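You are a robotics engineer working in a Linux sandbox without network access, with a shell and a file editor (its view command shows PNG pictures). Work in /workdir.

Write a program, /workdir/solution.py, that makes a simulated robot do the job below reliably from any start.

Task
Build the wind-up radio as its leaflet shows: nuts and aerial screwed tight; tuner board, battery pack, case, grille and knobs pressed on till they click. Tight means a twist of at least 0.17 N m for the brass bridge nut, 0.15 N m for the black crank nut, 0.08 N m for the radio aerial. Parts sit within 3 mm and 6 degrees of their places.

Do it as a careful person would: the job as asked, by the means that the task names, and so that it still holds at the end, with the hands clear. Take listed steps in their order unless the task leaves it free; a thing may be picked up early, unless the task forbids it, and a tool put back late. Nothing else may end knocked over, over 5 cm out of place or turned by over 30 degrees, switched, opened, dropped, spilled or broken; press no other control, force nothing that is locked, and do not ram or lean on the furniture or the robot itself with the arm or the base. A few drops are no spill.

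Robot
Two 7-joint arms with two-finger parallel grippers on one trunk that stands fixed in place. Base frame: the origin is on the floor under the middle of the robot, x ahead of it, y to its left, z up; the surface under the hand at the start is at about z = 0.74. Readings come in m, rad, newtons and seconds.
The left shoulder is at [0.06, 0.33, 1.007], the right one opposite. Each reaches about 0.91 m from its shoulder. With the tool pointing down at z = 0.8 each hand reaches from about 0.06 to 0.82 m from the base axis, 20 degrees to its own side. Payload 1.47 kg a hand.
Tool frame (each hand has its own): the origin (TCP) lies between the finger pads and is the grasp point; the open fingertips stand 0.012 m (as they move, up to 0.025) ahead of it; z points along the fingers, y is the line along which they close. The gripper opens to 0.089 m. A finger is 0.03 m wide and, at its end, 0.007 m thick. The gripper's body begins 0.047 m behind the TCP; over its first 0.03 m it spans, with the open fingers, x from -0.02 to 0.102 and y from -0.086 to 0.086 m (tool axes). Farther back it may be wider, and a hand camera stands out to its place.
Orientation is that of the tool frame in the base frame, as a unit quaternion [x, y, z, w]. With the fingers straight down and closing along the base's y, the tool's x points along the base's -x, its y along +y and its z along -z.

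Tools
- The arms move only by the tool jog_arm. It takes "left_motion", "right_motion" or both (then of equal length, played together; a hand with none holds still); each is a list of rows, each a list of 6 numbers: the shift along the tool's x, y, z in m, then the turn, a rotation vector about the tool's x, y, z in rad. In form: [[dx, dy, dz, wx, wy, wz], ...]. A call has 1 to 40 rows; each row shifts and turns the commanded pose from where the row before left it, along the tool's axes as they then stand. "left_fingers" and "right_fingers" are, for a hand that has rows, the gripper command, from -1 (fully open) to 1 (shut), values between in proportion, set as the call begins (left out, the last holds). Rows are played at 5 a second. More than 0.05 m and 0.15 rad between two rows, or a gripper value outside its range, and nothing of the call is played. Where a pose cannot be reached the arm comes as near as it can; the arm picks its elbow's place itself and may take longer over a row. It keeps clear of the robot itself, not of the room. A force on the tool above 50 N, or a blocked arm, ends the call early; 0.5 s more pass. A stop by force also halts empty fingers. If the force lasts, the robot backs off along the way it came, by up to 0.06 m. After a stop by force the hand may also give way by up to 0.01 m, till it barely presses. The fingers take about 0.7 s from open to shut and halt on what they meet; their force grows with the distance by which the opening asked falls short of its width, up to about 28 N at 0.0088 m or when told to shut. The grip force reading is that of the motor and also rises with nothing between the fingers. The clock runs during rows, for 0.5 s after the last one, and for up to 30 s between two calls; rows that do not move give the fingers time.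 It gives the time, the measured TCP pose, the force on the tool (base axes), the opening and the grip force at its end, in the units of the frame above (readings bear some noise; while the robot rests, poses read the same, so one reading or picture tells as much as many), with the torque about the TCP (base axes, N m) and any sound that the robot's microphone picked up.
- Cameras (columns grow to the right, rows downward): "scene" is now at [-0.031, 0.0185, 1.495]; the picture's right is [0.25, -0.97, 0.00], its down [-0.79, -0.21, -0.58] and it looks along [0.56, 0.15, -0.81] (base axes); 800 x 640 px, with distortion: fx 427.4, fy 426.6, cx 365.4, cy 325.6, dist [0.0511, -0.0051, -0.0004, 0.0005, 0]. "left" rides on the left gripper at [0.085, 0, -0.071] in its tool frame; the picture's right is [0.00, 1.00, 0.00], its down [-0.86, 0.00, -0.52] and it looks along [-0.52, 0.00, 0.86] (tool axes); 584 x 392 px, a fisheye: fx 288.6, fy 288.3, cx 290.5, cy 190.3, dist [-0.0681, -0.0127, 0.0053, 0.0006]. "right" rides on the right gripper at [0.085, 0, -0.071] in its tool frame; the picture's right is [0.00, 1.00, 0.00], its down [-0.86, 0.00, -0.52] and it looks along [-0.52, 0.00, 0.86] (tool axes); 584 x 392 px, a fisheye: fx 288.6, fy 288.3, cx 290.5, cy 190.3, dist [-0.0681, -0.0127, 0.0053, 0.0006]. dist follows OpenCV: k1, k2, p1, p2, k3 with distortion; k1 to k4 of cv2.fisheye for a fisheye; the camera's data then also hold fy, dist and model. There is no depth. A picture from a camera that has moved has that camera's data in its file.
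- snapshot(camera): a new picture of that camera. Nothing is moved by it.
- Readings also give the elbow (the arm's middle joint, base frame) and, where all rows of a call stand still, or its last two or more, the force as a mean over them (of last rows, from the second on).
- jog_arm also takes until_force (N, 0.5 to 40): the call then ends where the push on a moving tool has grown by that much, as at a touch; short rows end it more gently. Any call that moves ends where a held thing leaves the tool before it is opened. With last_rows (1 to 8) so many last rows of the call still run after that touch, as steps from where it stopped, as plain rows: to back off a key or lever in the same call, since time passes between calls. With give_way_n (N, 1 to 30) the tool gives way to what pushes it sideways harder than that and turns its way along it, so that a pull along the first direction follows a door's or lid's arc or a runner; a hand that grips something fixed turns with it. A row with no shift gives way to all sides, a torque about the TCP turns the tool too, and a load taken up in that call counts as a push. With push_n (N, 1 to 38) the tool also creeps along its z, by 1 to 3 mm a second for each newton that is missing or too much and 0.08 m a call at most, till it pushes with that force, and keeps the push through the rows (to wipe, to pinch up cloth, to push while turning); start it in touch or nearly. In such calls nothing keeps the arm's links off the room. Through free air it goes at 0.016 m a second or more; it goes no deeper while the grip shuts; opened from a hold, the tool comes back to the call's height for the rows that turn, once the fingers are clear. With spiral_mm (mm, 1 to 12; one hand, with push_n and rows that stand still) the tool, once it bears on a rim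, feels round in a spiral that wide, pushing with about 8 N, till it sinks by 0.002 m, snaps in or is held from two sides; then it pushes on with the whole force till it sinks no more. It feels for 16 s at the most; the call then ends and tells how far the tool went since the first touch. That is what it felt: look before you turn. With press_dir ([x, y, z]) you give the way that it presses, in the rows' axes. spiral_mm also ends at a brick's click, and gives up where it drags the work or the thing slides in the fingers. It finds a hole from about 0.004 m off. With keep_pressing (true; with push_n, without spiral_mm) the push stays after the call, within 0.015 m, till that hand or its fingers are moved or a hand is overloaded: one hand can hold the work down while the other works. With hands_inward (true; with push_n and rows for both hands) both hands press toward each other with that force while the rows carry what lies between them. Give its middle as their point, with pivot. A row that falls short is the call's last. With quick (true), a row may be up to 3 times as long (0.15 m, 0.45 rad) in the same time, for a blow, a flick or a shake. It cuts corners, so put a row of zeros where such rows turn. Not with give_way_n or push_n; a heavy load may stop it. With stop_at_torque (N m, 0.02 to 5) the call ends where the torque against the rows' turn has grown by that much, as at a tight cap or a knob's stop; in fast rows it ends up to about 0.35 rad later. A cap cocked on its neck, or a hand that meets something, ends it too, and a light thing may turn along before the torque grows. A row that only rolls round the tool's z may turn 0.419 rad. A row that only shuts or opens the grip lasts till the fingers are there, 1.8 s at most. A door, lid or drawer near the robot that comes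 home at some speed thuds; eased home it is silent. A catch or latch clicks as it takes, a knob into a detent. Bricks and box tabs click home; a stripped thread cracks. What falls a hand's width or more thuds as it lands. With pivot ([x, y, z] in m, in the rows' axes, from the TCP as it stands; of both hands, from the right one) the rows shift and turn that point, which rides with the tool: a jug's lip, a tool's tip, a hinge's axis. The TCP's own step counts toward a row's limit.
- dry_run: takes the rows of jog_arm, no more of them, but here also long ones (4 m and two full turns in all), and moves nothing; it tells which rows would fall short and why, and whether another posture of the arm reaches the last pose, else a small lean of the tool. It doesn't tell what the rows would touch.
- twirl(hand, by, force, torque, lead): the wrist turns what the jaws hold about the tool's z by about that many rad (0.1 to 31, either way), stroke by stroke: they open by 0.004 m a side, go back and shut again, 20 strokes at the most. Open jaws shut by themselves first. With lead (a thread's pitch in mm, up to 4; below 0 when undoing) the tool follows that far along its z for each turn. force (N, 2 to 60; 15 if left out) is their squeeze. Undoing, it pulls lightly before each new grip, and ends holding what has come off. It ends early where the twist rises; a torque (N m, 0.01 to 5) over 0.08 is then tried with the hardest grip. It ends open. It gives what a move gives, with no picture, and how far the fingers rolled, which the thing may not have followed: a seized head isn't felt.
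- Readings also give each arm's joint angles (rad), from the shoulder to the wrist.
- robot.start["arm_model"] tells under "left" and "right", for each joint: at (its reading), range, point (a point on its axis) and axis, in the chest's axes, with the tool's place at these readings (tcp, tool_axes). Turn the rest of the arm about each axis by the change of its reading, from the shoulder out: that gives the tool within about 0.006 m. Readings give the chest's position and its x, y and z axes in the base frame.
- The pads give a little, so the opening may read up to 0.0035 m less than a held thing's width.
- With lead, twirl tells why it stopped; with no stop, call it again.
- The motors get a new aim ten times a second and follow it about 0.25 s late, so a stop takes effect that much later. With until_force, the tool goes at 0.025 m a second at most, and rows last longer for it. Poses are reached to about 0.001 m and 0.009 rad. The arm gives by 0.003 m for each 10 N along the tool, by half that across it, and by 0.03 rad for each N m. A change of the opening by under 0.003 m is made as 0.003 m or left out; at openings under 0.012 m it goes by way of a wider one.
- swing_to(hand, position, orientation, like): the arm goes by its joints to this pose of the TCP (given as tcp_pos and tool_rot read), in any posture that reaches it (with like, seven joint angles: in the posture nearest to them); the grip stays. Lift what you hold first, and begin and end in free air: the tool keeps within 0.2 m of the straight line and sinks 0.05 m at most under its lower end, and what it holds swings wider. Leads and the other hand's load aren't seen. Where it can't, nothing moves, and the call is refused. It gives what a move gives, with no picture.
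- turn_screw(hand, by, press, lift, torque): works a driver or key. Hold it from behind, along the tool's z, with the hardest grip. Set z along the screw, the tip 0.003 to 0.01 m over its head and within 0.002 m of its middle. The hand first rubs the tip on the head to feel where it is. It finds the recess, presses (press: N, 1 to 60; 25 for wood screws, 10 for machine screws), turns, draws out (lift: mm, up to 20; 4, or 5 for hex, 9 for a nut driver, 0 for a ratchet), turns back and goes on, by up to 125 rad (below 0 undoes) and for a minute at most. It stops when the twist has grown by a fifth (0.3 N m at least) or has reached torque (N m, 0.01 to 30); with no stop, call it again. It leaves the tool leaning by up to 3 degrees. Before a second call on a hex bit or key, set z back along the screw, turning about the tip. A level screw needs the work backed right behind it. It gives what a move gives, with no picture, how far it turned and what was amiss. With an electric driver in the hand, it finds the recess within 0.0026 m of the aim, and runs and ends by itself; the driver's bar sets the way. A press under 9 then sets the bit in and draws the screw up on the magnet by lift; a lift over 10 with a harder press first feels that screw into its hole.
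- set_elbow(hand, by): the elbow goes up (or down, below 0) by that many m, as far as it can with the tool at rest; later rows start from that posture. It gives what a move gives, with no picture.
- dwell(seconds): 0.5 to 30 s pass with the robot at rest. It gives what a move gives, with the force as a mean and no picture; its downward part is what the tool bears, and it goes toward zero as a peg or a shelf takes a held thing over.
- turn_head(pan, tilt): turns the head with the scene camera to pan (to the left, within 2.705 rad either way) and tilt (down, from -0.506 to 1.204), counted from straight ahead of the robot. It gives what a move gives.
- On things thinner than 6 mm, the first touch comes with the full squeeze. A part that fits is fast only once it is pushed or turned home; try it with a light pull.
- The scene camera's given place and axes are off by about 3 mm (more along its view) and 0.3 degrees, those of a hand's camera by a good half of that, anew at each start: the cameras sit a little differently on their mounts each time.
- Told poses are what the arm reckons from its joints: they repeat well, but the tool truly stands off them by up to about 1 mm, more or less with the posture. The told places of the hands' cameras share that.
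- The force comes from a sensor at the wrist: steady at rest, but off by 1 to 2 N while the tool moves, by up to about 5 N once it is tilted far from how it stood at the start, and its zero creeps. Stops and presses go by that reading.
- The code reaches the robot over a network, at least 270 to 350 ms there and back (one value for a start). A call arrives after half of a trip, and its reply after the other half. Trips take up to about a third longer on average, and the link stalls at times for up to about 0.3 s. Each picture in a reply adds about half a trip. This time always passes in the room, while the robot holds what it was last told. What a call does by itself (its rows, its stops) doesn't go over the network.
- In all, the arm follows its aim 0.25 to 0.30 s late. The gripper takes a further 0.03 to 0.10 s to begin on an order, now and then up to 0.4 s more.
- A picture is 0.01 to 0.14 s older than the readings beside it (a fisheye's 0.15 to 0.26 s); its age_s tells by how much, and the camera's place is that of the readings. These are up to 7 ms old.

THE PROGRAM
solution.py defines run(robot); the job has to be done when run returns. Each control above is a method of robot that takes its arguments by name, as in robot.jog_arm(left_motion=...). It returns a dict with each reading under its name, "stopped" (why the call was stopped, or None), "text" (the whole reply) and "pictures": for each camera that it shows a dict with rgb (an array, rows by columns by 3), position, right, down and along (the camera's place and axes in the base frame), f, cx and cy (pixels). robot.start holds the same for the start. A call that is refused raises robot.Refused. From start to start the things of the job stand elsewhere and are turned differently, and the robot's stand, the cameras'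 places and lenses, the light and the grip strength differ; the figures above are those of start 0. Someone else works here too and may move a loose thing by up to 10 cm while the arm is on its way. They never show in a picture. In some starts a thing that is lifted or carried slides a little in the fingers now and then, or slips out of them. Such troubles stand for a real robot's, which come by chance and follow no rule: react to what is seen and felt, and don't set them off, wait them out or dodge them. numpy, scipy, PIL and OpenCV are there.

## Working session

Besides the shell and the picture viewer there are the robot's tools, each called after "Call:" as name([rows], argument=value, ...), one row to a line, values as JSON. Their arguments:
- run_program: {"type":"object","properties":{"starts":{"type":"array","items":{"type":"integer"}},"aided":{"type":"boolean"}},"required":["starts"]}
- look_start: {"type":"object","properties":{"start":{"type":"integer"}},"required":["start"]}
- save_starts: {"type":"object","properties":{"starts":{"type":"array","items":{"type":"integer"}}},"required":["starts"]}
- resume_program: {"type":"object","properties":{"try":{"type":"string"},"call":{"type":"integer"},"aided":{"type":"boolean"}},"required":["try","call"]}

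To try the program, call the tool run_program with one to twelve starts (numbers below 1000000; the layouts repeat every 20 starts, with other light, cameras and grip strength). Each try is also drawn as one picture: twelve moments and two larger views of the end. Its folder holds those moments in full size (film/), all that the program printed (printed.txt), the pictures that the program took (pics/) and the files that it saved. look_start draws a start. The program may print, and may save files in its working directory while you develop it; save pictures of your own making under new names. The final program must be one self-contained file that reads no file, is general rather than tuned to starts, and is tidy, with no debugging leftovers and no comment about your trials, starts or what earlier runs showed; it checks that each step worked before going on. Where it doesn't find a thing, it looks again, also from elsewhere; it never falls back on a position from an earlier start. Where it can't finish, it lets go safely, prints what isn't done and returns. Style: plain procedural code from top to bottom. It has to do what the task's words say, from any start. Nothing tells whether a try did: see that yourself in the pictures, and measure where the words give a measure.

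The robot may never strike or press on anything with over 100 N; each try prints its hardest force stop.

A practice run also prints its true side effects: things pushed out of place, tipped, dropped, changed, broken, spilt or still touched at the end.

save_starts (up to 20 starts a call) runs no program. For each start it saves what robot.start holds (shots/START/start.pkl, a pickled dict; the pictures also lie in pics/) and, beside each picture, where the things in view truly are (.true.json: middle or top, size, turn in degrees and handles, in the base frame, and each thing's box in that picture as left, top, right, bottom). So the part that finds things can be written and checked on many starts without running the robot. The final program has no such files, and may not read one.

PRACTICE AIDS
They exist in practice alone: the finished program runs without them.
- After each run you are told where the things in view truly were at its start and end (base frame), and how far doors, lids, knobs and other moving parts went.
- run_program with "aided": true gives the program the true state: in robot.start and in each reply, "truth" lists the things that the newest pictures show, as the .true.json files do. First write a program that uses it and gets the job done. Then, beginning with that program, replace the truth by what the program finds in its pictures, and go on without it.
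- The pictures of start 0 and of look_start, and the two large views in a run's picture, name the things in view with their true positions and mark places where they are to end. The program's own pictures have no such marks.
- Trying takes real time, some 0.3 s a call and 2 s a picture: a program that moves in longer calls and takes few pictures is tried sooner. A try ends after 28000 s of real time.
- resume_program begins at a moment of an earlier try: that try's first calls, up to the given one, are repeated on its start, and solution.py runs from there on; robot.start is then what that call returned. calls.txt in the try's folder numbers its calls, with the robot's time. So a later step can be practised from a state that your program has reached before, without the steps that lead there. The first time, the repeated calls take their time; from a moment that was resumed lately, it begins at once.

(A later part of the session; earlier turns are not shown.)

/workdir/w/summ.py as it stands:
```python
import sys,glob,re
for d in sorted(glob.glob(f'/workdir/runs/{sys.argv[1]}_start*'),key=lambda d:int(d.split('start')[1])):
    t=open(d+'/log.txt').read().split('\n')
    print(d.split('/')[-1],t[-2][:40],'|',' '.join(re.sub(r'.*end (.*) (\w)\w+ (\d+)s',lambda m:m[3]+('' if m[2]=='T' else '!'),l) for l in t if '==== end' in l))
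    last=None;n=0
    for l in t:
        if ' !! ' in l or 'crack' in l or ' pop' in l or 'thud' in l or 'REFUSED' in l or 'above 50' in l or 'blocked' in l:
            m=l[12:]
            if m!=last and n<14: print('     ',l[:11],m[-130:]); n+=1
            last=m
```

```bash
cd /workdir/w; cat f1.txt f2.txt | awk '{print $NF}' | tr '\n' ' ' | fold -w 200; grep -h -B12 -A3 REFUSED ../runs/020_start39/log.txt | cut -c1-260 | head -40
```

```text
13 Sj6|j7 j4Sj4|j10 j2SSSj5|j11 j4SSj6|j20 j4SSj6|j22 j4SSj6|j5 j4SSSj6|j15 j4Sj6|j12 j6|j12 j4SSj6|j22 j4Sj6|j14 j4Sj4|j24 j2Sj6|j26 j4Sj6|j14 SSSj6|j20 j4SSSj4|j20 j2SSSj6|j16 j4SSj6|j16 j4SSSj6|j9 
j4Sj6|j15 j4Sj6|j22 j4SSj6|j12 j4Sj6|j9 j4Sj7|j19 j4SSj6|j15 j2SSj5|j25 j4SSj5|j15 j2Sj6|j13 j2Sj6|j9 j2Sj6|j14 j4Sj6|j28 j2Sj4|j18 j4Sj8|j14 Sj6|j40j4 j4SSSj4|j12 j2Sj5|j17 j4Sj6|j21 j4Sj6|j10 j4SSj6
|j9 j4SSSj6|j11 j4Sj6|j12 none  1m57.424s 1m53.264s 0m3.080s j2SSSj6|j14 j4SSj4|j14 j2SSSj6|j14 j4Sj6|j14 j4Sj6|j8 j4Sj6|j11 j4Sj6|j28 j4Sj6|j10 j4Sj6|j8 j4Sj6|j20 j4Sj6|j12 j2Sj5|j14 j4Sj5|j19 j2Sj6|
j8 j4Sj6|j7 j2Sj6|j17 j4Sj6|j8 j2SSj4|j18 j4Sj8|j12 j2SSSj6|j20 j4Sj4|j11 j2SSSj6|j27 j4Sj6|j7 j4Sj6|j11 j4SSj6|j17 j4SSj6|j15 j4SSSj6|j17 j6|j13 j4Sj6|j16 j2Sj6|j14 j4Sj4|j10 j2SSSj6|j15 j4Sj7|j34 j4
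Sj6|j9 j2Sj6|j14 j4SSj6|j20 j4SSSj6|j8 j4Sj6|j13 j15|j38 j4SSSj5|j23 j2Sj5|j18 j4SSj5|j12 j2SSj6|j14 j2SSSSj6|j13 j2SSj6|j17 j2SSSj6|j10 j2Sj4|j16 j4SSj8|j12 SSSj6|j18 j4SSSj4|j18 j2SSj6|j20 j4SSSj6|j
14 j4Sj5|j40j3 j4Sj5|j10 j4Sj6|j11 j4Sj6|j16 j4Sj6|j7 j4Sj6|j18 j4Sj6|j15 j2Sj5|j18 j4SSj4|j23 j2Sj6|j9 j2Sj6|j15 j2Sj6|j11 j2Sj6|j16 j2SSSj4|j10 j4SSSj8|j14 j2Sj6|j7 j4SSSj4|j15 j2Sj6|j27 j4Sj6|j40j2
 j4SSSSj5|j14 j4Sj5|j12 j4Sj6|j11 j4SSSj6|j12 j4Sj6|j7 Sj5|j11 j4Sj4|j12 j2Sj6|j17 j2SSSj5|j13 j4SSj4|j10 j2SSSSj6|j18 j4Sj5|j16 j4SSSj4|j12 j2Sj6|j11 j4SSSj6|j17 j4Sj6|j40 j4Sj6|j13 j4Sj6|j36 j4SSj6|
j4SSj5 j4SSSSj6|j4 Sj6|j4Sj5 j4SSSj4|j15 j2SSj6|j36 j4SSj5|j13 SSSj6|j11 j4SSSj4|j11 j2SSSj6|j12 j4Sj4|j17 none j4SSSj6|j14 SSSj6|j40 j2SSSj5|j12 SSSj6|j12 j4SSSSj4|j12 j4Sj6|j14 j4SSSj4|j9 j2Sj6|j13 
j4SSSj6|j11 j4Sj6|j7 
```

```bash
cd /workdir/w; grep -n -h REFUSED ../runs/020_start*/log.txt | cut -c1-260 | head; grep -l REFUSED ../runs/020_start*/log.txt; sed -n 55,75p ../runs/020_start39/log.txt | cut -c1-220
```

```text
166: 244  472.2 REFUSED swing_to it found no way there; nothing moved
175: 255  488.0 REFUSED swing_to it found no way there; nothing moved
178: 259  491.0 REFUSED swing_to it found no way there; nothing moved
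363: 443  835.2 REFUSED swing_to it found no way there; nothing moved
643: 731 1348.0 REFUSED swing_to it found no way there; nothing moved
104: 130  253.6 REFUSED swing_to it found no way there; nothing moved
45:  73  148.6 REFUSED swing_to it found no way there; nothing moved
57:  87  168.9 REFUSED swing_to it found no way there; nothing moved
63:  94  177.7 REFUSED swing_to it found no way there; nothing moved
392: 463  854.1 REFUSED swing_to it found no way there; nothing moved
../runs/020_start21/log.txt
../runs/020_start25/log.txt
../runs/020_start31/log.txt
../runs/020_start33/log.txt
../runs/020_start34/log.txt
../runs/020_start35/log.txt
../runs/020_start36/log.txt
../runs/020_start38/log.txt
../runs/020_start49/log.txt
                 ~~~~~~~~~~~~~^^^^^^^^^^^^^^^^^^^^^^^^^^^^^^^^^^^^^
  File "/workdir/w/src/d_find.py", line 158, in likely_places
    votes *= allowed[::2, ::2] & ((level > levels[0]) | (number == 0))
ValueError: operands could not be broadcast together with shapes (4,1) (310,500) (4,1) 

  75  164.1 cpu 65 rss 401
```

```bash
cd /workdir/w; grep -c REFUSED ../runs/0{18,20}_start*/log.txt | tr '\n' ' '; echo; for s in 21 25 31 33 34 35 36; do echo "-- $s"; grep -m1 -B3 -A3 REFUSED ../runs/020_start$s/log.txt | cut -c1-170;  done; grep -h swing_to ../runs/020_start21/calls.txt | sed -n 1,2p | cut -c1-400
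```

```text
../runs/018_start0/log.txt:1 ../runs/018_start10/log.txt:0 ../runs/018_start12/log.txt:1 ../runs/018_start2/log.txt:23 ../runs/018_start3/log.txt:0 ../runs/018_start4/log.txt:1 ../runs/018_start6/log.txt:1 ../runs/018_start8/log.txt:2 ../runs/020_start21/log.txt:5 ../runs/020_start25/log.txt:1 ../runs/020_start27/log.txt:0 ../runs/020_start31/log.txt:7 ../runs/020_start33/log.txt:4 ../runs/020_start34/log.txt:1 ../runs/020_start35/log.txt:4 ../runs/020_start36/log.txt:1 ../runs/020_start37/log.txt:0 ../runs/020_start38/log.txt:1 ../runs/020_start39/log.txt:0 ../runs/020_start49/log.txt:1 
-- 21
 241  466.7 plan dynamo[ 358. -168.  756.] tilt0 c1.3 s0.37 right cost 1.4  w28 th0 tip[ 7.  0. 12.] pick 0 1s
 242  469.6  . jog_arm right motion=1 fingers=0.153 [ 330.1 -310.1 1380.1] F [0.0, 0.3, 0.3] Tz -0.03 w37.2 
 243  472.2  . swing_to left  [ 199.5  600.3 1120.2] F [1.0, 0.0, 0.4] Tz -0.01 w37.6 
 244  472.2 REFUSED swing_to it found no way there; nothing moved
 246  477.4  . jog_arm right motion=17 [ 362.  -162.8  809. ] F [0.0, 0.5, 0.5] Tz -0.01 w37.2 
 248  478.8 refit dynamo[ 357. -168.  756.] tilt0 c1.6 s0.49 [-1.3 -0.3  0. ]
 249  480.6  . jog_arm right motion=1 [ 362.4 -165.   802.6] F [-0.2, 0.2, 0.1] Tz -0.01 w37.2 
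-- 25
 123  242.6  . swing_to left  [542.8 290.5 982.7] F [1.0, 0.7, 1.3] Tz -0.07 w88.8 
 126  247.4  . swing_to left  [275.4 295.6 989.3] F [0.7, 0.5, 0.5] Tz -0.02 w88.8 
 129  253.6  . swing_to left  [ 200.5  599.8 1120.3] F [0.4, 0.4, 0.2] Tz -0.01 w88.8 
 130  253.6 REFUSED swing_to it found no way there; nothing moved
 132  257.6  . jog_arm right motion=12 [ 296.8 -322.1  991.5] F [0.6, 0.1, -0.5] Tz -0.01 w88.8 
 135  263.6  . swing_to right  [ 612.7 -331.2 1030.2] F [0.9, 0.1, -0.3] Tz -0.06 w88.8 
 136  265.0  . swing_to right  [ 590.6 -318.8  974.8] F [0.8, 0.3, -0.5] Tz -0.04 w88.8 
-- 31
  70  145.9  . jog_arm right motion=3 [ 648.7 -197.   795.4] F [-0.1, -0.4, -0.8] Tz 0.0 w27.4 
  71  145.9  . dry_run right hand would fall short: row 16 (row 16: the arm would meet the other arm; short by 0.02 m and 0.035 rad; another posture of the arm reaches th
  72  148.6  . jog_arm right motion=6 [ 647.6 -196.5  982.8] F [0.3, -0.5, -0.3] Tz 0.0 w27.4 
  73  148.6 REFUSED swing_to it found no way there; nothing moved
  75  151.7  . jog_arm right motion=8 [ 450.7 -180.   941.3] F [0.5, -0.5, -0.3] Tz 0.0 w27.4 
  77  155.4  . jog_arm right motion=13 [307.8 179.1 795.5] F [0.1, -0.6, -0.5] Tz 0.06 w27.4 
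  79  156.7 load dynamo 0.50 [3.85 4.15 3.96] [-1.6 -0.1 -0.7] [-0.  0. -0.]
-- 33
 221  430.9  . jog_arm left motion=4 [567.1 -69.2 932.9] F [-0.6, -1.0, 0.7] Tz 0.01 w48.0 
 222  434.4  . swing_to left  [ 340.3  585.2 1117.4] F [0.2, -1.2, 0.3] Tz 0.01 w48.0 
 223  435.9  . swing_to left  [ 200.3  599.8 1120. ] F [-0.4, -1.1, 0.3] Tz 0.02 w48.0 
 224  435.9 REFUSED swing_to it found no way there; nothing moved
 225  438.6  . swing_to right  [ 593.5 -305.5 1501.1] F [1.3, -0.2, -1.3] Tz 0.04 w43.5 
 226  442.8  . swing_to right  [ 449.5 -179.8 1054.1] F [0.8, 0.2, -0.3] Tz 0.0 w43.5 
 227  446.4  . swing_to right  [593.2 -91.4 934.2] F [0.1, 0.6, -0.5] Tz 0.01 w43.5 
-- 34
  53  129.4  . jog_arm right motion=1 fingers=0.414 [ 329.8 -309.9 1380.1] F [0.2, 0.2, 0.0] Tz -0.03 w25.7 
  54  131.2  . jog_arm left motion=4 [552.8  88.1 934.2] F [0.2, 0.0, -0.6] Tz 0.0 w37.6 
  55  133.5  . swing_to left  [ 198.6  600.  1120. ] F [-0.5, 0.1, -0.3] Tz 0.0 w37.6 
  56  133.5 REFUSED swing_to it found no way there; nothing moved
  57  136.3  . swing_to right  [ 593.1 -303.4 1502.4] F [0.2, 0.0, 0.4] Tz -0.04 w25.7 
  58  140.7  . swing_to right  [ 449.8 -179.6 1054.8] F [0.1, -0.2, 0.0] Tz -0.01 w25.7 
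  59  142.7  . swing_to right  [ 684.3 -133.9  937.2] F [0.6, -0.1, 0.3] Tz 0.01 w25.7 
-- 35
 258  462.3  . swing_to left  [562.5 219.3 993.6] F [1.1, 0.8, -0.4] Tz -0.08 w88.6 
 261  466.1  . swing_to left  [ 312.4  292.2 1006.7] F [0.5, 0.3, 0.0] Tz -0.02 w88.6 
 264  470.6  . swing_to left  [ 199.6  600.5 1119.9] F [0.0, -0.1, -0.1] Tz -0.01 w88.6 
 265  470.6 REFUSED swing_to it found no way there; nothing moved
 267  474.5  . jog_arm right motion=12 [ 228.5 -309.4 1014.4] F [0.4, -0.3, 0.1] Tz 0.01 w88.9 
 270  480.1  . swing_to right  [ 557.9 -334.6 1052.6] F [0.9, -1.0, -0.4] Tz 0.06 w88.9 
 271  481.5  . swing_to right  [ 532.  -319.1  992.7] F [0.7, -0.9, 0.0] Tz 0.06 w88.9 
-- 36
  97  211.1  . jog_arm left motion=4 [666.9  81.5 934.5] F [0.4, -0.1, 0.2] Tz -0.01 w37.7 
  98  213.9  . swing_to left  [ 260.   607.3 1122.1] F [0.4, 0.2, 0.0] Tz 0.0 w37.7 
  99  215.2  . swing_to left  [ 199.6  599.7 1119.7] F [0.1, 0.1, -0.3] Tz -0.01 w37.7 
 100  215.2 REFUSED swing_to it found no way there; nothing moved
 101  218.1  . swing_to right  [ 592.5 -306.5 1502.3] F [0.3, -0.3, -0.8] Tz 0.0 w31.8 
 102  222.4  . swing_to right  [ 449.4 -180.2 1055.1] F [-0.1, -0.1, 0.1] Tz 0.0 w31.8 
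 103  224.5  . swing_to right  [657.8  75.8 939.6] F [0.1, 0.2, -0.1] Tz 0.0 w31.8 
1 3.8 s swing_to
2 7.0 s swing_to
```

```bash
cd /workdir/w; cp exp_full.py exp.py; cat exp.py; cat ../solution.py
```

```text
def experiment(robot):
    job=new_job(robot)
    if take_stock(job):
        for step in STEPS:
            if not carry_out(job,step): break
    dump(job,'end'); leave(job)
    say('undone',[s.kind for s in STEPS if not is_done(job,s)],'troubles',D.troubles[:12])
import sys
sys.path.insert(0, '/workdir/w')
from devrun import run
```

Call:
run_program(starts=[41,45,47,69,51,53,54,55,56,57,58,59])

```text
start 41: the program ran to its end; ended at 1541 s after 852 calls; force stops 0; side effects: none; picture: runs/021_start41/film.png
truly, at the start (base frame, m): radio chassis middle [0.52, 0.05, 0.796], turned -90.0 degrees; spring drum middle [0.683, -0.384, 0.78], turned -126.0 degrees; cream gear middle [0.65, 0.015, 0.757], turned -48.0 degrees; red gear middle [0.658, -0.204, 0.753], turned -84.0 degrees; small dynamo middle [0.67, -0.089, 0.756], turned -49.0 degrees; white spacer middle [0.569, -0.183, 0.771], turned -22.0 degrees; white spacer middle [0.493, -0.387, 0.771], turned 156.0 degrees; blue gear bridge middle [0.481, -0.267, 0.769], turned -86.0 degrees; small loudspeaker middle [0.358, -0.326, 0.764], turned 5.0 degrees; yellow crank middle [0.386, -0.001, 0.755], turned -100.0 degrees; brass bridge nut middle [0.338, -0.242, 0.747], turned 74.0 degrees; brass bridge nut middle [0.454, -0.111, 0.747], turned 24.0 degrees; tuner board middle [0.38, 0.174, 0.749], turned -116.0 degrees; green battery pack middle [0.301, 0.175, 0.747], turned 83.0 degrees; teal radio case middle [0.465, 0.309, 0.779], turned 1.0 degrees; speaker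 grille middle [0.408, 0.462, 0.747], turned 133.0 degrees
truly, at the end (base frame, m): radio chassis middle [0.519, 0.05, 0.796], turned -90.0 degrees; spring drum middle [0.555, 0.1, 0.792], turned -100.0 degrees; yellow crank middle [0.554, 0.078, 0.847], turned -91.0 degrees; teal radio case middle [0.519, 0.05, 0.791], turned -90.0 degrees; speaker grille middle [0.485, 0.118, 0.822], turned 134.0 degrees; black crank nut middle [0.555, 0.1, 0.849], turned 160.0 degrees; radio aerial middle [0.564, -0.048, 0.869], turned -78.0 degrees; orange radio knob middle [0.488, 0.007, 0.824], turned -126.0 degrees; orange radio knob middle [0.488, 0.053, 0.824], turned 73.0 degrees
undone [] troubles []

start 45: the program ran to its end; ended at 1842 s after 988 calls; force stops 0; side effects: none; picture: runs/021_start45/film.png
truly, at the start (base frame, m): radio chassis middle [0.554, 0.083, 0.796], turned 62.0 degrees; spring drum middle [0.713, -0.234, 0.78], turned -155.0 degrees; cream gear middle [0.454, -0.387, 0.757], turned -112.0 degrees; red gear middle [0.537, -0.433, 0.757], turned -99.0 degrees; small dynamo middle [0.56, -0.167, 0.77], turned 146.0 degrees; white spacer middle [0.397, -0.311, 0.757], turned 30.0 degrees; white spacer middle [0.399, -0.217, 0.757], turned -160.0 degrees; blue gear bridge middle [0.468, -0.227, 0.769], turned -86.0 degrees; small loudspeaker middle [0.72, -0.386, 0.764], turned -146.0 degrees; yellow crank middle [0.357, -0.044, 0.755], turned -67.0 degrees; brass bridge nut middle [0.381, 0.061, 0.747], turned -124.0 degrees; brass bridge nut middle [0.351, -0.343, 0.747], turned -74.0 degrees; tuner board middle [0.33, 0.153, 0.749], turned -165.0 degrees; green battery pack middle [0.375, 0.256, 0.747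], turned 147.0 degrees; teal radio case middle [0.685, 0.424, 0.779], turned -178.0 degrees; speaker grille middle [0.492, 0.358, 0.747], turned -29.0 degrees
truly, at the end (base frame, m): radio chassis middle [0.554, 0.084, 0.796], turned 62.0 degrees; spring drum middle [0.5, 0.057, 0.792], turned -166.0 degrees; yellow crank middle [0.51, 0.076, 0.847], turned 60.0 degrees; teal radio case middle [0.554, 0.084, 0.792], turned 61.0 degrees; speaker grille middle [0.552, 0.008, 0.824], turned -52.0 degrees; black crank nut middle [0.499, 0.056, 0.849], turned -74.0 degrees; radio aerial middle [0.561, 0.191, 0.87], turned -50.0 degrees; orange radio knob middle [0.602, 0.107, 0.824], turned -77.0 degrees; orange radio knob middle [0.58, 0.066, 0.824], turned -164.0 degrees
undone [] troubles ["540 tuner: the tuner isn't where it was", "568 tuner: the tuner isn't where it was"]

start 47: the program ran to its end; ended at 1109 s after 589 calls; force stops 0; side effects: none; picture: runs/021_start47/film.png
truly, at the start (base frame, m): radio chassis middle [0.489, 0.265, 0.796], turned -95.0 degrees; spring drum middle [0.385, 0.079, 0.78], turned -170.0 degrees; cream gear middle [0.557, -0.24, 0.757], turned 76.0 degrees; red gear middle [0.617, 0.15, 0.757], turned -18.0 degrees; small dynamo middle [0.506, -0.173, 0.77], turned -47.0 degrees; white spacer middle [0.602, 0.248, 0.757], turned -87.0 degrees; white spacer middle [0.506, -0.095, 0.771], turned -175.0 degrees; blue gear bridge middle [0.461, -0.056, 0.769], turned -95.0 degrees; small loudspeaker middle [0.35, -0.168, 0.764], turned 26.0 degrees; yellow crank middle [0.342, -0.032, 0.755], turned -143.0 degrees; brass bridge nut middle [0.253, 0.101, 0.747], turned -30.0 degrees; brass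 bridge nut middle [0.361, 0.337, 0.747], turned 56.0 degrees; tuner board middle [0.272, 0.23, 0.749], turned -142.0 degrees; green battery pack middle [0.58, 0.091, 0.747], turned 174.0 degrees; teal radio case middle [0.623, 0.59, 0.779], turned -76.0 degrees; speaker grille middle [0.321, 0.583, 0.747], turned -7.0 degrees
truly, at the end (base frame, m): radio chassis middle [0.489, 0.265, 0.796], turned -95.0 degrees; spring drum middle [0.529, 0.311, 0.792], turned 174.0 degrees; cream gear middle [0.526, 0.276, 0.769], turned 76.0 degrees; red gear middle [0.523, 0.246, 0.769], turned -125.0 degrees; small dynamo middle [0.52, 0.221, 0.768], turned 41.0 degrees; white spacer middle [0.602, 0.248, 0.757], turned -87.0 degrees; white spacer middle [0.532, 0.353, 0.769], turned -108.0 degrees; blue gear bridge middle [0.461, -0.056, 0.769], turned -95.0 degrees; small loudspeaker middle [0.35, -0.168, 0.764], turned 26.0 degrees; yellow crank middle [0.342, -0.032, 0.755], turned -143.0 degrees; brass bridge nut middle [0.253, 0.101, 0.747], turned -30.0 degrees; brass bridge nut middle [0.361, 0.337, 0.747], turned 56.0 degrees; tuner board middle [0.272, 0.23, 0.749], turned -142.0 degrees; green battery pack middle [0.58, 0.091, 0.747], turned 174.0 degrees; teal radio case middle [0.623, 0.59, 0.779], turned -76.0 degrees; speaker grille middle [0.321, 0.583, 0.747], turned -7.0 degrees
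undone ['spacer', 'bridge', 'brass nut', 'brass nut', 'battery', 'tuner', 'speaker', 'case', 'knob', 'knob', 'grille', 'crank', 'aerial', 'black nut'] troubles ["211 spacer: the spacer isn't where it was", '264 spacer: no way was found to take the spacer', '295 spacer: no way was found to take the spacer', '311 spacer: no way was found to take the spacer', '329 spacer: no way was found to take the spacer', '379 spacer: no way was found to take the spacer', '395 spacer: no way was found to take the spacer', '411 spacer: no way was found to take the spacer', '427 spacer: no way was found to take the spacer', '445 spacer: no way was found to take the spacer', '461 spacer: no way was found to take the spacer', '477 spacer: no way was found to take the spacer']

start 69: the program ran to its end; ended at 1700 s after 987 calls; force stops 0; side effects: none; picture: runs/021_start69/film.png
truly, at the start (base frame, m): radio chassis middle [0.446, 0.121, 0.796], turned -90.0 degrees; spring drum middle [0.595, -0.029, 0.78], turned -115.0 degrees; cream gear middle [0.621, 0.072, 0.757], turned -2.0 degrees; red gear middle [0.307, -0.166, 0.757], turned 157.0 degrees; small dynamo middle [0.661, -0.289, 0.756], turned 173.0 degrees; white spacer middle [0.554, 0.168, 0.757], turned -26.0 degrees; white spacer middle [0.29, 0.075, 0.757], turned -57.0 degrees; blue gear bridge middle [0.442, -0.176, 0.769], turned -90.0 degrees; small loudspeaker middle [0.689, -0.203, 0.764], turned -38.0 degrees; yellow crank middle [0.289, -0.295, 0.755], turned -46.0 degrees; brass bridge nut middle [0.373, -0.276, 0.747], turned -11.0 degrees; brass bridge nut middle [0.327, -0.061, 0.747], turned 96.0 degrees; tuner board middle [0.351, 0.309, 0.749], turned 82.0 degrees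; green battery pack middle [0.315, 0.129, 0.747], turned -92.0 degrees; teal radio case middle [0.533, 0.387, 0.779], turned -92.0 degrees; speaker grille middle [0.298, 0.442, 0.747], turned 104.0 degrees
truly, at the end (base frame, m): radio chassis middle [0.446, 0.121, 0.796], turned -90.0 degrees; spring drum middle [0.481, 0.171, 0.792], turned -119.0 degrees; yellow crank middle [0.481, 0.149, 0.847], turned -92.0 degrees; teal radio case middle [0.446, 0.121, 0.791], turned -90.0 degrees; speaker grille middle [0.412, 0.19, 0.822], turned 60.0 degrees; black crank nut middle [0.481, 0.171, 0.849], turned -4.0 degrees; radio aerial middle [0.49, 0.023, 0.869], turned -116.0 degrees; orange radio knob middle [0.415, 0.078, 0.824], turned 22.0 degrees; orange radio knob middle [0.415, 0.124, 0.824], turned 38.0 degrees
undone [] troubles ['208 bridge: the bridge slipped out of the fingers', '492 battery: the hand found no way']

start 51: the program ran to its end; ended at 2549 s after 1503 calls; force stops 0; side effects: none; picture: runs/021_start51/film.png
truly, at the start (base frame, m): radio chassis middle [0.49, 0.067, 0.796], turned 151.0 degrees; spring drum middle [0.309, -0.269, 0.78], turned -104.0 degrees; cream gear middle [0.394, -0.231, 0.757], turned -88.0 degrees; red gear middle [0.305, -0.089, 0.757], turned -65.0 degrees; small dynamo middle [0.643, -0.196, 0.754], turned -90.0 degrees; white spacer middle [0.65, -0.252, 0.757], turned -30.0 degrees; white spacer middle [0.51, -0.414, 0.757], turned -51.0 degrees; blue gear bridge middle [0.459, -0.201, 0.769], turned -91.0 degrees; small loudspeaker middle [0.631, -0.427, 0.764], turned -59.0 degrees; yellow crank middle [0.283, -0.172, 0.755], turned 98.0 degrees; brass bridge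 nut middle [0.301, -0.341, 0.747], turned 12.0 degrees; brass bridge nut middle [0.373, -0.239, 0.747], turned -109.0 degrees; tuner board middle [0.247, 0.024, 0.749], turned -3.0 degrees; green battery pack middle [0.301, 0.289, 0.747], turned -19.0 degrees; teal radio case middle [0.54, 0.475, 0.779], turned -111.0 degrees; speaker grille middle [0.379, 0.515, 0.747], turned -1.0 degrees
truly, at the end (base frame, m): radio chassis middle [0.49, 0.068, 0.796], turned 151.0 degrees; yellow crank middle [0.497, 0.024, 0.847], turned 149.0 degrees; teal radio case middle [0.49, 0.068, 0.791], turned 151.0 degrees; speaker grille middle [0.567, 0.065, 0.822], turned 15.0 degrees; black crank nut middle [0.517, 0.013, 0.849], turned 170.0 degrees; radio aerial middle [0.383, 0.076, 0.869], turned -118.0 degrees; orange radio knob middle [0.468, 0.116, 0.824], turned -177.0 degrees; orange radio knob middle [0.508, 0.093, 0.824], turned -11.0 degrees
undone [] troubles ["97 dynamo: the dynamo isn't where it was", '266 spacer: the spacer slipped out of the fingers', '442 brass nut: the brass nut slipped out of the fingers', '1379 black nut: the hand found no way']

start 53: the program ran to its end; ended at 1677 s after 932 calls; force stops 0; side effects: none; picture: runs/021_start53/film.png
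truly, at the start (base frame, m): radio chassis middle [0.576, 0.117, 0.796], turned -58.0 degrees; spring drum middle [0.357, -0.249, 0.78], turned -43.0 degrees; cream gear middle [0.511, -0.391, 0.757], turned -105.0 degrees; red gear middle [0.59, -0.088, 0.77], turned -173.0 degrees; small dynamo middle [0.456, -0.325, 0.756], turned 28.0 degrees; white spacer middle [0.343, -0.155, 0.757], turned -40.0 degrees; white spacer middle [0.585, -0.235, 0.771], turned -83.0 degrees; blue gear bridge middle [0.492, -0.176, 0.769], turned -90.0 degrees; small loudspeaker middle [0.547, -0.3, 0.768], turned -90.0 degrees; yellow crank middle [0.384, -0.103, 0.755], turned 151.0 degrees; brass bridge nut middle [0.391, 0.044, 0.747], turned 167.0 degrees; brass bridge nut middle [0.64, -0.405, 0.747], turned -169.0 degrees; tuner board middle [0.288, 0.125, 0.745], turned -79.0 degrees; green battery pack middle [0.404, 0.23, 0.747], turned 67.0 degrees; teal radio case middle [0.592, 0.411, 0.779], turned 178.0 degrees; speaker grille middle [0.385, 0.565, 0.747], turned -157.0 degrees
truly, at the end (base frame, m): radio chassis middle [0.574, 0.115, 0.796], turned -58.0 degrees; spring drum middle [0.578, 0.176, 0.792], turned -94.0 degrees; yellow crank middle [0.589, 0.157, 0.847], turned -60.0 degrees; teal radio case middle [0.574, 0.115, 0.791], turned -58.0 degrees; speaker grille middle [0.509, 0.155, 0.822], turned -152.0 degrees; black crank nut middle [0.578, 0.176, 0.849], turned 35.0 degrees; radio aerial middle [0.664, 0.055, 0.869], turned -59.0 degrees; orange radio knob middle [0.571, 0.062, 0.824], turned -18.0 degrees; orange radio knob middle [0.546, 0.101, 0.824], turned 68.0 degrees
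undone [] troubles ["55 drum: the drum isn't where it was", '158 spacer: the spacer slipped out of the fingers']

start 54: the program ran to its end; ended at 1484 s after 830 calls; force stops 0; side effects: none; picture: runs/021_start54/film.png
truly, at the start (base frame, m): radio chassis middle [0.518, 0.129, 0.796], turned -89.0 degrees; spring drum middle [0.699, -0.126, 0.78], turned 38.0 degrees; cream gear middle [0.489, -0.308, 0.757], turned 161.0 degrees; red gear middle [0.422, -0.198, 0.757], turned -116.0 degrees; small dynamo middle [0.365, -0.135, 0.756], turned -154.0 degrees; white spacer middle [0.658, 0.035, 0.757], turned -118.0 degrees; white spacer middle [0.373, -0.088, 0.757], turned 143.0 degrees; blue gear bridge middle [0.489, -0.118, 0.769], turned -89.0 degrees; small loudspeaker middle [0.359, -0.287, 0.764], turned 110.0 degrees; yellow crank middle [0.545, 0.308, 0.755], turned -11.0 degrees; brass bridge nut middle [0.331, 0.001, 0.747], turned 177.0 degrees; brass bridge nut middle [0.338, -0.166, 0.747], turned 64.0 degrees; tuner board middle [0.371, 0.243, 0.749], turned 43.0 degrees; green battery pack middle [0.347, 0.057, 0.747], turned 142.0 degrees; teal radio case middle [0.542, 0.495, 0.779], turned 65.0 degrees; speaker grille middle [0.373, 0.397, 0.747], turned -79.0 degrees
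truly, at the end (base frame, m): radio chassis middle [0.517, 0.13, 0.796], turned -90.0 degrees; spring drum middle [0.551, 0.18, 0.792], turned 47.0 degrees; yellow crank middle [0.551, 0.158, 0.847], turned -91.0 degrees; teal radio case middle [0.517, 0.13, 0.791], turned -90.0 degrees; speaker grille middle [0.482, 0.198, 0.822], turned -74.0 degrees; black crank nut middle [0.552, 0.18, 0.849], turned -23.0 degrees; radio aerial middle [0.562, 0.032, 0.869], turned -101.0 degrees; orange radio knob middle [0.486, 0.087, 0.824], turned 138.0 degrees; orange radio knob middle [0.486, 0.133, 0.824], turned 24.0 degrees
undone [] troubles []

start 55: the program ran to its end; ended at 1714 s after 942 calls; force stops 0; side effects: none; picture: runs/021_start55/film.png
truly, at the start (base frame, m): radio chassis middle [0.517, 0.141, 0.796], turned -91.0 degrees; spring drum middle [0.663, -0.316, 0.78], turned -126.0 degrees; cream gear middle [0.367, -0.145, 0.756], turned 53.0 degrees; red gear middle [0.369, -0.056, 0.757], turned 92.0 degrees; small dynamo middle [0.639, 0.074, 0.756], turned 103.0 degrees; white spacer middle [0.445, -0.053, 0.757], turned -123.0 degrees; white spacer middle [0.689, 0.065, 0.757], turned -177.0 degrees; blue gear bridge middle [0.492, -0.126, 0.769], turned -90.0 degrees; small loudspeaker middle [0.531, -0.329, 0.764], turned 22.0 degrees; yellow crank middle [0.384, -0.228, 0.755], turned -137.0 degrees; brass bridge nut middle [0.737, -0.071, 0.747], turned 114.0 degrees; brass bridge nut middle [0.652, 0.017, 0.747], turned 35.0 degrees; tuner board middle [0.354, 0.163, 0.749], turned 2.0 degrees; green battery pack middle [0.385, 0.004, 0.747], turned -154.0 degrees; teal radio case middle [0.584, 0.474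, 0.779], turned -99.0 degrees; speaker grille middle [0.378, 0.421, 0.747], turned 137.0 degrees
truly, at the end (base frame, m): radio chassis middle [0.515, 0.14, 0.796], turned -92.0 degrees; spring drum middle [0.551, 0.189, 0.792], turned -122.0 degrees; yellow crank middle [0.55, 0.167, 0.847], turned -94.0 degrees; teal radio case middle [0.515, 0.14, 0.791], turned -92.0 degrees; speaker grille middle [0.483, 0.209, 0.822], turned 146.0 degrees; black crank nut middle [0.552, 0.189, 0.849], turned -116.0 degrees; radio aerial middle [0.556, 0.04, 0.869], turned -81.0 degrees; orange radio knob middle [0.482, 0.098, 0.824], turned 41.0 degrees; orange radio knob middle [0.484, 0.144, 0.824], turned -106.0 degrees
undone [] troubles []

start 56: the program ran to its end; ended at 21 s after 10 calls; force stops 0; side effects: none; picture: runs/021_start56/film.png
truly, at the start (base frame, m): radio chassis middle [0.581, 0.272, 0.796], turned 104.0 degrees; spring drum middle [0.336, 0.032, 0.78], turned 5.0 degrees; cream gear middle [0.543, -0.126, 0.771], turned 14.0 degrees; red gear middle [0.505, 0.109, 0.756], turned 94.0 degrees; small dynamo middle [0.676, 0.08, 0.756], turned -73.0 degrees; white spacer middle [0.393, -0.126, 0.757], turned 123.0 degrees; white spacer middle [0.552, -0.251, 0.757], turned 37.0 degrees; blue gear bridge middle [0.492, -0.026, 0.769], turned -90.0 degrees; small loudspeaker middle [0.812, -0.085, 0.764], turned 34.0 degrees; yellow crank middle [0.347, 0.116, 0.755], turned -139.0 degrees; brass bridge nut middle [0.434, 0.321, 0.747], turned 111.0 degrees; brass bridge nut middle [0.439, -0.077, 0.747], turned 60.0 degrees; tuner board middle [0.405, 0.221, 0.749], turned 119.0 degrees; green battery pack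 middle [0.424, 0.103, 0.747], turned -112.0 degrees; teal radio case middle [0.581, 0.556, 0.779], turned -86.0 degrees; speaker grille middle [0.406, 0.437, 0.747], turned 124.0 degrees
truly, at the end (base frame, m): radio chassis middle [0.581, 0.272, 0.796], turned 104.0 degrees; spring drum middle [0.336, 0.032, 0.78], turned 5.0 degrees; cream gear middle [0.543, -0.126, 0.771], turned 14.0 degrees; red gear middle [0.505, 0.109, 0.756], turned 94.0 degrees; small dynamo middle [0.676, 0.08, 0.756], turned -73.0 degrees; white spacer middle [0.393, -0.126, 0.757], turned 123.0 degrees; white spacer middle [0.552, -0.251, 0.757], turned 37.0 degrees; blue gear bridge middle [0.492, -0.026, 0.769], turned -90.0 degrees; small loudspeaker middle [0.812, -0.085, 0.764], turned 34.0 degrees; yellow crank middle [0.347, 0.116, 0.755], turned -139.0 degrees; brass bridge nut middle [0.434, 0.321, 0.747], turned 111.0 degrees; brass bridge nut middle [0.439, -0.077, 0.747], turned 60.0 degrees; tuner board middle [0.405, 0.221, 0.749], turned 119.0 degrees; green battery pack middle [0.424, 0.103, 0.747], turned -112.0 degrees; teal radio case middle [0.581, 0.556, 0.779], turned -86.0 degrees; speaker grille middle [0.406, 0.437, 0.747], turned 124.0 degrees
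undone ['dynamo', 'drum', 'cream gear', 'red gear', 'spacer', 'spacer', 'bridge', 'brass nut', 'brass nut', 'battery', 'tuner', 'speaker', 'case', 'knob', 'knob', 'grille', 'crank', 'aerial', 'black nut'] troubles ['4 the hand found no way', '5 the hand found no way', '6 the hand found no way', '8 the hand found no way', '9 the hand found no way', '10 the hand found no way']

start 57: the program ran to its end; ended at 1914 s after 1002 calls; force stops 0; side effects: none; picture: runs/021_start57/film.png
truly, at the start (base frame, m): radio chassis middle [0.603, 0.138, 0.796], turned -45.0 degrees; spring drum middle [0.676, -0.094, 0.794], turned 31.0 degrees; cream gear middle [0.747, -0.17, 0.757], turned -178.0 degrees; red gear middle [0.679, -0.33, 0.757], turned 129.0 degrees; small dynamo middle [0.649, -0.174, 0.77], turned -7.0 degrees; white spacer middle [0.392, -0.118, 0.757], turned -131.0 degrees; white spacer middle [0.376, 0.008, 0.757], turned 127.0 degrees; blue gear bridge middle [0.542, -0.126, 0.769], turned -90.0 degrees; small loudspeaker middle [0.418, -0.226, 0.764], turned 168.0 degrees; yellow crank middle [0.416, -0.064, 0.755], turned 154.0 degrees; brass bridge nut middle [0.405, 0.081, 0.747], turned -178.0 degrees; brass bridge nut middle [0.432, -0.005, 0.747], turned -9.0 degrees; tuner board middle [0.505, 0.359, 0.749], turned 67.0 degrees; green battery pack middle [0.413, 0.246, 0.747], turned -147.0 degrees; teal radio case middle [0.716, 0.487, 0.779], turned 84.0 degrees; speaker grille middle [0.474, 0.471, 0.747], turned -28.0 degrees
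truly, at the end (base frame, m): radio chassis middle [0.61, 0.143, 0.796], turned -43.0 degrees; spring drum middle [0.597, 0.202, 0.792], turned 43.0 degrees; yellow crank middle [0.613, 0.188, 0.847], turned -43.0 degrees; teal radio case middle [0.61, 0.143, 0.792], turned -43.0 degrees; speaker grille middle [0.536, 0.164, 0.823], turned -24.0 degrees; black crank nut middle [0.597, 0.202, 0.849], turned -20.0 degrees; radio aerial middle [0.712, 0.108, 0.87], turned -69.0 degrees; orange radio knob middle [0.62, 0.091, 0.824], turned -115.0 degrees; orange radio knob middle [0.586, 0.122, 0.824], turned 154.0 degrees
undone [] troubles ["140 cream gear: the cream gear isn't where it was"]

start 58: the program ran to its end; ended at 1846 s after 1047 calls; force stops 0; side effects: none; picture: runs/021_start58/film.png
truly, at the start (base frame, m): radio chassis middle [0.52, 0.05, 0.796], turned -90.0 degrees; spring drum middle [0.684, -0.25, 0.787], turned 34.0 degrees; cream gear middle [0.641, -0.031, 0.757], turned 124.0 degrees; red gear middle [0.396, -0.045, 0.757], turned -147.0 degrees; small dynamo middle [0.325, -0.167, 0.756], turned -100.0 degrees; white spacer middle [0.697, -0.346, 0.757], turned 11.0 degrees; white spacer middle [0.599, -0.378, 0.757], turned 125.0 degrees; blue gear bridge middle [0.5, -0.199, 0.769], turned -92.0 degrees; small loudspeaker middle [0.418, -0.284, 0.764], turned 6.0 degrees; yellow crank middle [0.378, 0.197, 0.755], turned -143.0 degrees; brass bridge nut middle [0.302, -0.183, 0.747], turned -58.0 degrees; brass bridge nut middle [0.412, -0.187, 0.747], turned 68.0 degrees; tuner board middle [0.53, 0.277, 0.749], turned 72.0 degrees; green battery pack middle [0.348, 0.078, 0.747], turned -42.0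 degrees; teal radio case middle [0.724, 0.338, 0.779], turned -171.0 degrees; speaker grille middle [0.513, 0.507, 0.747], turned -81.0 degrees
truly, at the end (base frame, m): radio chassis middle [0.518, 0.05, 0.796], turned -90.0 degrees; spring drum middle [0.553, 0.099, 0.792], turned 61.0 degrees; yellow crank middle [0.553, 0.077, 0.847], turned -92.0 degrees; teal radio case middle [0.518, 0.05, 0.791], turned -90.0 degrees; speaker grille middle [0.483, 0.118, 0.822], turned -88.0 degrees; black crank nut middle [0.553, 0.099, 0.849], turned -43.0 degrees; radio aerial middle [0.563, -0.049, 0.869], turned -98.0 degrees; orange radio knob middle [0.487, 0.007, 0.824], turned -40.0 degrees; orange radio knob middle [0.487, 0.053, 0.824], turned -124.0 degrees
undone [] troubles ["494 battery: the radio isn't where it was", '535 battery: the hand found no way', '547 battery: the hand found no way']

start 59: the program ran to its end; ended at 1539 s after 873 calls; force stops 0; side effects: none; picture: runs/021_start59/film.png
truly, at the start (base frame, m): radio chassis middle [0.57, 0.15, 0.796], turned -90.0 degrees; spring drum middle [0.695, 0.175, 0.78], turned -154.0 degrees; cream gear middle [0.676, -0.322, 0.757], turned 179.0 degrees; red gear middle [0.458, -0.112, 0.757], turned 124.0 degrees; small dynamo middle [0.638, -0.177, 0.77], turned 150.0 degrees; white spacer middle [0.713, 0.093, 0.757], turned 18.0 degrees; white spacer middle [0.46, 0.146, 0.757], turned -10.0 degrees; blue gear bridge middle [0.542, -0.126, 0.769], turned -90.0 degrees; small loudspeaker middle [0.374, -0.152, 0.764], turned -39.0 degrees; yellow crank middle [0.424, -0.038, 0.755], turned 155.0 degrees; brass bridge nut middle [0.775, -0.106, 0.747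], turned -42.0 degrees; brass bridge nut middle [0.449, 0.021, 0.747], turned -71.0 degrees; tuner board middle [0.402, 0.265, 0.749], turned 104.0 degrees; green battery pack middle [0.528, 0.424, 0.747], turned 62.0 degrees; teal radio case middle [0.686, 0.475, 0.779], turned -79.0 degrees; speaker grille middle [0.407, 0.479, 0.747], turned -103.0 degrees
truly, at the end (base frame, m): radio chassis middle [0.567, 0.151, 0.796], turned -91.0 degrees; spring drum middle [0.604, 0.2, 0.792], turned -154.0 degrees; yellow crank middle [0.603, 0.178, 0.847], turned -93.0 degrees; teal radio case middle [0.567, 0.151, 0.791], turned -91.0 degrees; speaker grille middle [0.534, 0.22, 0.822], turned -119.0 degrees; black crank nut middle [0.603, 0.201, 0.849], turned -14.0 degrees; radio aerial middle [0.61, 0.052, 0.869], turned -33.0 degrees; orange radio knob middle [0.535, 0.109, 0.824], turned -175.0 degrees; orange radio knob middle [0.536, 0.155, 0.824], turned -9.0 degrees
undone [] troubles ['177 spacer: the spacer slipped out of the fingers', "367 brass nut: the brass nut isn't where it was"]
```

```bash
cd /workdir/w; python3 summ.py 021 | cut -c1-170; for s in 45 57 41; do echo -- $s; sed -n '/==== 12 case/,/==== end case/p' ../runs/021_start$s/log.txt | grep -v dry_run | tail -14 | cut -c1-200; done
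```

```text
021_start41  852 1540.4 cpu 152 rss 318 | 70 47 45 119 51 33 35 178 142 77 141 34 39 58 44 38 36 149 150
       178  341.0 REFUSED swing_to it found no way there; nothing moved
021_start45  988 1841.6 cpu 181 rss 368 | 46 85 52 73 51 44 73 166 170 72 277 43 70 36 40 60 40 198 146
       540  989.7 !! tuner: the tuner isn't where it was
021_start47  589 1109.2 cpu 257 rss 387 | 48 43 41 58 69 732!
       211  383.2 !! spacer: the spacer isn't where it was
       264  459.0 !! spacer: no way was found to take the spacer
       561 1035.6 ht forearm leant on something, up to 111 N | stopped (right hand): the arm was blocked; the commanded pose is now the measured one
       571 1056.4 !! spacer: no way was found to take the spacer
021_start51 1503 2548.4 cpu 267 rss 341 | 226 45 43 44 35 188 66 254 140 441 134 42 42 42 68 39 31 164 450
        60  134.2 REFUSED swing_to it found no way there; nothing moved
        97  194.7 !! dynamo: the dynamo isn't where it was
       266  464.4 !! spacer: the spacer slipped out of the fingers
       323  556.9 REFUSED swing_to it found no way there; nothing moved
       442  749.9  -0.01 w0.0 heard: thud | stopped in row 13 (right hand): the held thing left the tool; the commanded pose is now the measured one
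       442  749.9 !! brass nut: the brass nut slipped out of the fingers
       642 1095.2 REFUSED swing_to it found no way there; nothing moved
      1379 2296.8 !! black nut: the hand found no way
021_start53  932 1677.3 cpu 186 rss 342 | 60 95 44 40 154 89 62 156 155 78 143 77 41 34 36 40 36 158 132
        55  119.7 !! drum: the drum isn't where it was
       158  300.1 ] Tz 0.0 w0.0 heard: thud | stopped in row 6 (left hand): the held thing left the tool; the commanded pose is now the measured one
       158  300.1 !! spacer: the spacer slipped out of the fingers
       235  447.0 REFUSED swing_to it found no way there; nothing moved
021_start54  830 1483.6 cpu 148 rss 316 | 75 51 37 39 43 34 31 183 142 76 149 49 41 42 63 58 34 144 147
        58  126.7 REFUSED swing_to it found no way there; nothing moved
021_start55  942 1714.0 cpu 157 rss 315 | 68 62 92 46 42 84 41 178 162 77 148 34 40 33 38 56 36 146 275
       550 1007.4 REFUSED swing_to it found no way there; nothing moved
021_start56   10   20.9 cpu 3 rss 115 | 
         1    3.4  up to 49 N | stopped (right hand): the arm was blocked (forearm on something outside); the commanded pose is now the measured one
         3    7.3 m leant on something, up to 17 N | stopped in row 14 (right hand): the arm was blocked; the commanded pose is now the measured one
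         4    9.6 !! the hand found no way
021_start57 1002 1914.0 cpu 175 rss 368 | 77 39 175 128 78 43 36 182 151 79 113 36 62 47 42 65 39 170 193
        50  123.8 REFUSED swing_to it found no way there; nothing moved
       140  294.4 !! cream gear: the cream gear isn't where it was
       224  457.4 REFUSED swing_to it found no way there; nothing moved
021_start58 1047 1845.4 cpu 175 rss 367 | 43 100 41 48 46 73 36 186 138 299 210 48 40 37 36 40 40 138 138
       494  876.8 !! battery: the radio isn't where it was
       535  947.8 !! battery: the hand found no way
       763 1331.9 REFUSED swing_to it found no way there; nothing moved
021_start59  873 1539.2 cpu 150 rss 313 | 70 43 38 44 64 108 37 168 184 74 134 37 34 37 55 40 32 153 130
       177  330.6 !! spacer: the spacer slipped out of the fingers
       367  636.5 !! brass nut: the brass nut isn't where it was
021_start69  987 1700.3 cpu 165 rss 317 | 61 46 43 39 39 67 102 216 131 182 180 34 36 53 36 38 43 142 158
       208  364.6 !! bridge: the bridge slipped out of the fingers
       491  846.5 REFUSED swing_to it found no way there; nothing moved
       492  846.5 !! battery: the hand found no way
-- 45
 705 1294.1 refit case[555.  85. 792.] tilt0 c1.8 s0.58 [-0.1 -0.   0.5]
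 706 1296.8  . jog_arm left motion=1 fingers=1.0 [540.3  93.9 868.9] F [-0.3, 0.0, -0.1] Tz 0.08 w0.0 
 707 1298.1  . jog_arm left motion=2 [540.3  93.6 934.5] F [-0.1, 0.3, -0.4] Tz 0.08 w0.0 
 708 1300.9  . swing_to left  [540.5  92.6 935.7] F [-0.1, -0.1, 0.1] Tz 0.08 w0.0 
 710 1303.0  . jog_arm left motion=4 [540.6  92.7 872.7] F [-0.2, -0.1, 0.1] Tz 0.08 w0.0 
 712 1304.4 radio 0.57 [-0.5  0.6  0.6] [ 0.  -0.   0.1]
 713 1306.7  . jog_arm left motion=1 [539.9  92.7 867.3] F [-0.2, -0.1, 0.1] Tz 0.08 w0.0 
 714 1308.4  . jog_arm left motion=4 until_force=4.0 [540.5  92.5 859.4] F [0.0, -0.1, 0.1] Tz 0.08 w0.0 
 715 1311.5  . jog_arm left motion=11 until_force=33 [540.5  91.8 854.6] F [-9.1, 4.3, 20.5] Tz 0.15 w0.0 
 716 1313.1  . jog_arm left motion=3 [538.8  93.5 868.5] F [-0.4, 0.0, -0.1] Tz 0.08 w0.0 
 717 1314.6  . jog_arm left motion=1 fingers=-0.126 [539.   93.6 868.7] F [-0.1, -0.2, 0.0] Tz 0.08 w50.4 
 719 1316.0 radio 0.60 [-0.6 -0.4  0.5] [0.  0.  0.1]
 719 1316.0 refit case[555.  84. 792.] tilt0 c2.0 s0.64 [ 0.1 -0.   0.3]
 719 1316.0 ==== end case True 70s
-- 57
 696 1328.3 refit case[610. 143. 792.] tilt0 c2.2 s0.48 [ 0.1 -0.1  0.8]
 697 1331.2  . jog_arm left motion=1 fingers=1.0 [622.7 152.9 869. ] F [-1.0, -0.3, 0.7] Tz 0.01 w0.0 
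 698 1332.7  . jog_arm left motion=2 [622.8 152.6 935.5] F [-1.5, -0.1, 0.6] Tz 0.01 w0.0 
 699 1335.7  . swing_to left  [621.7 155.1 935.1] F [-1.0, -0.4, 0.6] Tz 0.0 w0.0 
 701 1337.8  . jog_arm left motion=4 [621.5 155.1 872.4] F [-1.1, -0.3, 0.8] Tz 0.01 w0.0 
 703 1339.2 radio 0.34 [1.5 0.9 0.4] [ 0. -0. -0.]
 704 1341.3  . jog_arm left motion=1 [621.9 154.7 867.3] F [-0.8, -0.2, 0.5] Tz 0.01 w0.0 
 705 1343.2  . jog_arm left motion=4 until_force=4.0 [621.8 154.7 859. ] F [-1.2, -0.3, 0.9] Tz 0.0 w0.0 
 706 1346.3  . jog_arm left motion=11 until_force=33 [623.1 154.5 855.7] F [-11.0, 3.3, 19.7] Tz -0.02 w0.0 
 707 1347.9  . jog_arm left motion=3 [622.2 155.1 866.3] F [-1.3, -0.6, 1.1] Tz 0.01 w0.0 
 708 1349.6  . jog_arm left motion=1 fingers=-0.126 [623.  154.8 866.8] F [-1.2, -0.2, 0.8] Tz 0.01 w49.6 
 710 1350.9 radio 0.36 [0.2 0.4 0.4] [ 0.  -0.  -0.1]
 710 1350.9 refit case[612. 143. 792.] tilt0 c1.9 s0.48 [-0.1 -0.1  0.7]
 710 1350.9 ==== end case True 62s
-- 41
 583 1045.8  . jog_arm left motion=18 [535.8  50.4 906.7] F [0.0, 0.4, -2.5] Tz 0.02 w20.9 
 585 1047.2 load case 0.55 [4.85 4.82 4.82] [-0.1 -0.  -0.2] [ 0.  -0.2 -0.1]
 585 1047.2 radio 0.53 [0. 0. 0.] [0. 0. 0.]
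 586 1049.5  . jog_arm left motion=2 [536.   49.3 886.7] F [-0.1, 0.5, -2.4] Tz 0.01 w20.9 
 586 1049.5 height 45.5
 587 1052.8  . jog_arm left motion=6 until_force=4.0 [535.5  49.9 843.3] F [-0.5, 0.6, -1.8] Tz 0.04 w20.9 stopped in row 6 (left hand): touch
 587 1052.8 height 2.1
 587 1052.8 height 2.1
 588 1055.7  . jog_arm left motion=13 until_force=26 [535.4  49.8 842.1] F [-2.0, 0.4, -1.6] Tz 0.14 w20.9 heard: snap | stopped in row 10 (left hand): touch
 589 1057.0  . jog_arm left motion=1 fingers=0.324 [536.5  49.8 842.2] F [0.0, 0.6, 0.2] Tz 0.01 w30.5 
 590 1058.3  . jog_arm left motion=2 [534.9  49.7 869.3] F [-0.4, 0.3, -0.3] Tz 0.02 w30.5 
 592 1059.6 radio 0.61 [ 0.6 -0.6  0.2] [-0.   0.  -0.2]
 592 1059.6 refit case[519.  50. 791.] tilt0 c2.2 s0.68 [-0.1 -0.   0.3]
 592 1059.6 ==== end case True 39s
```

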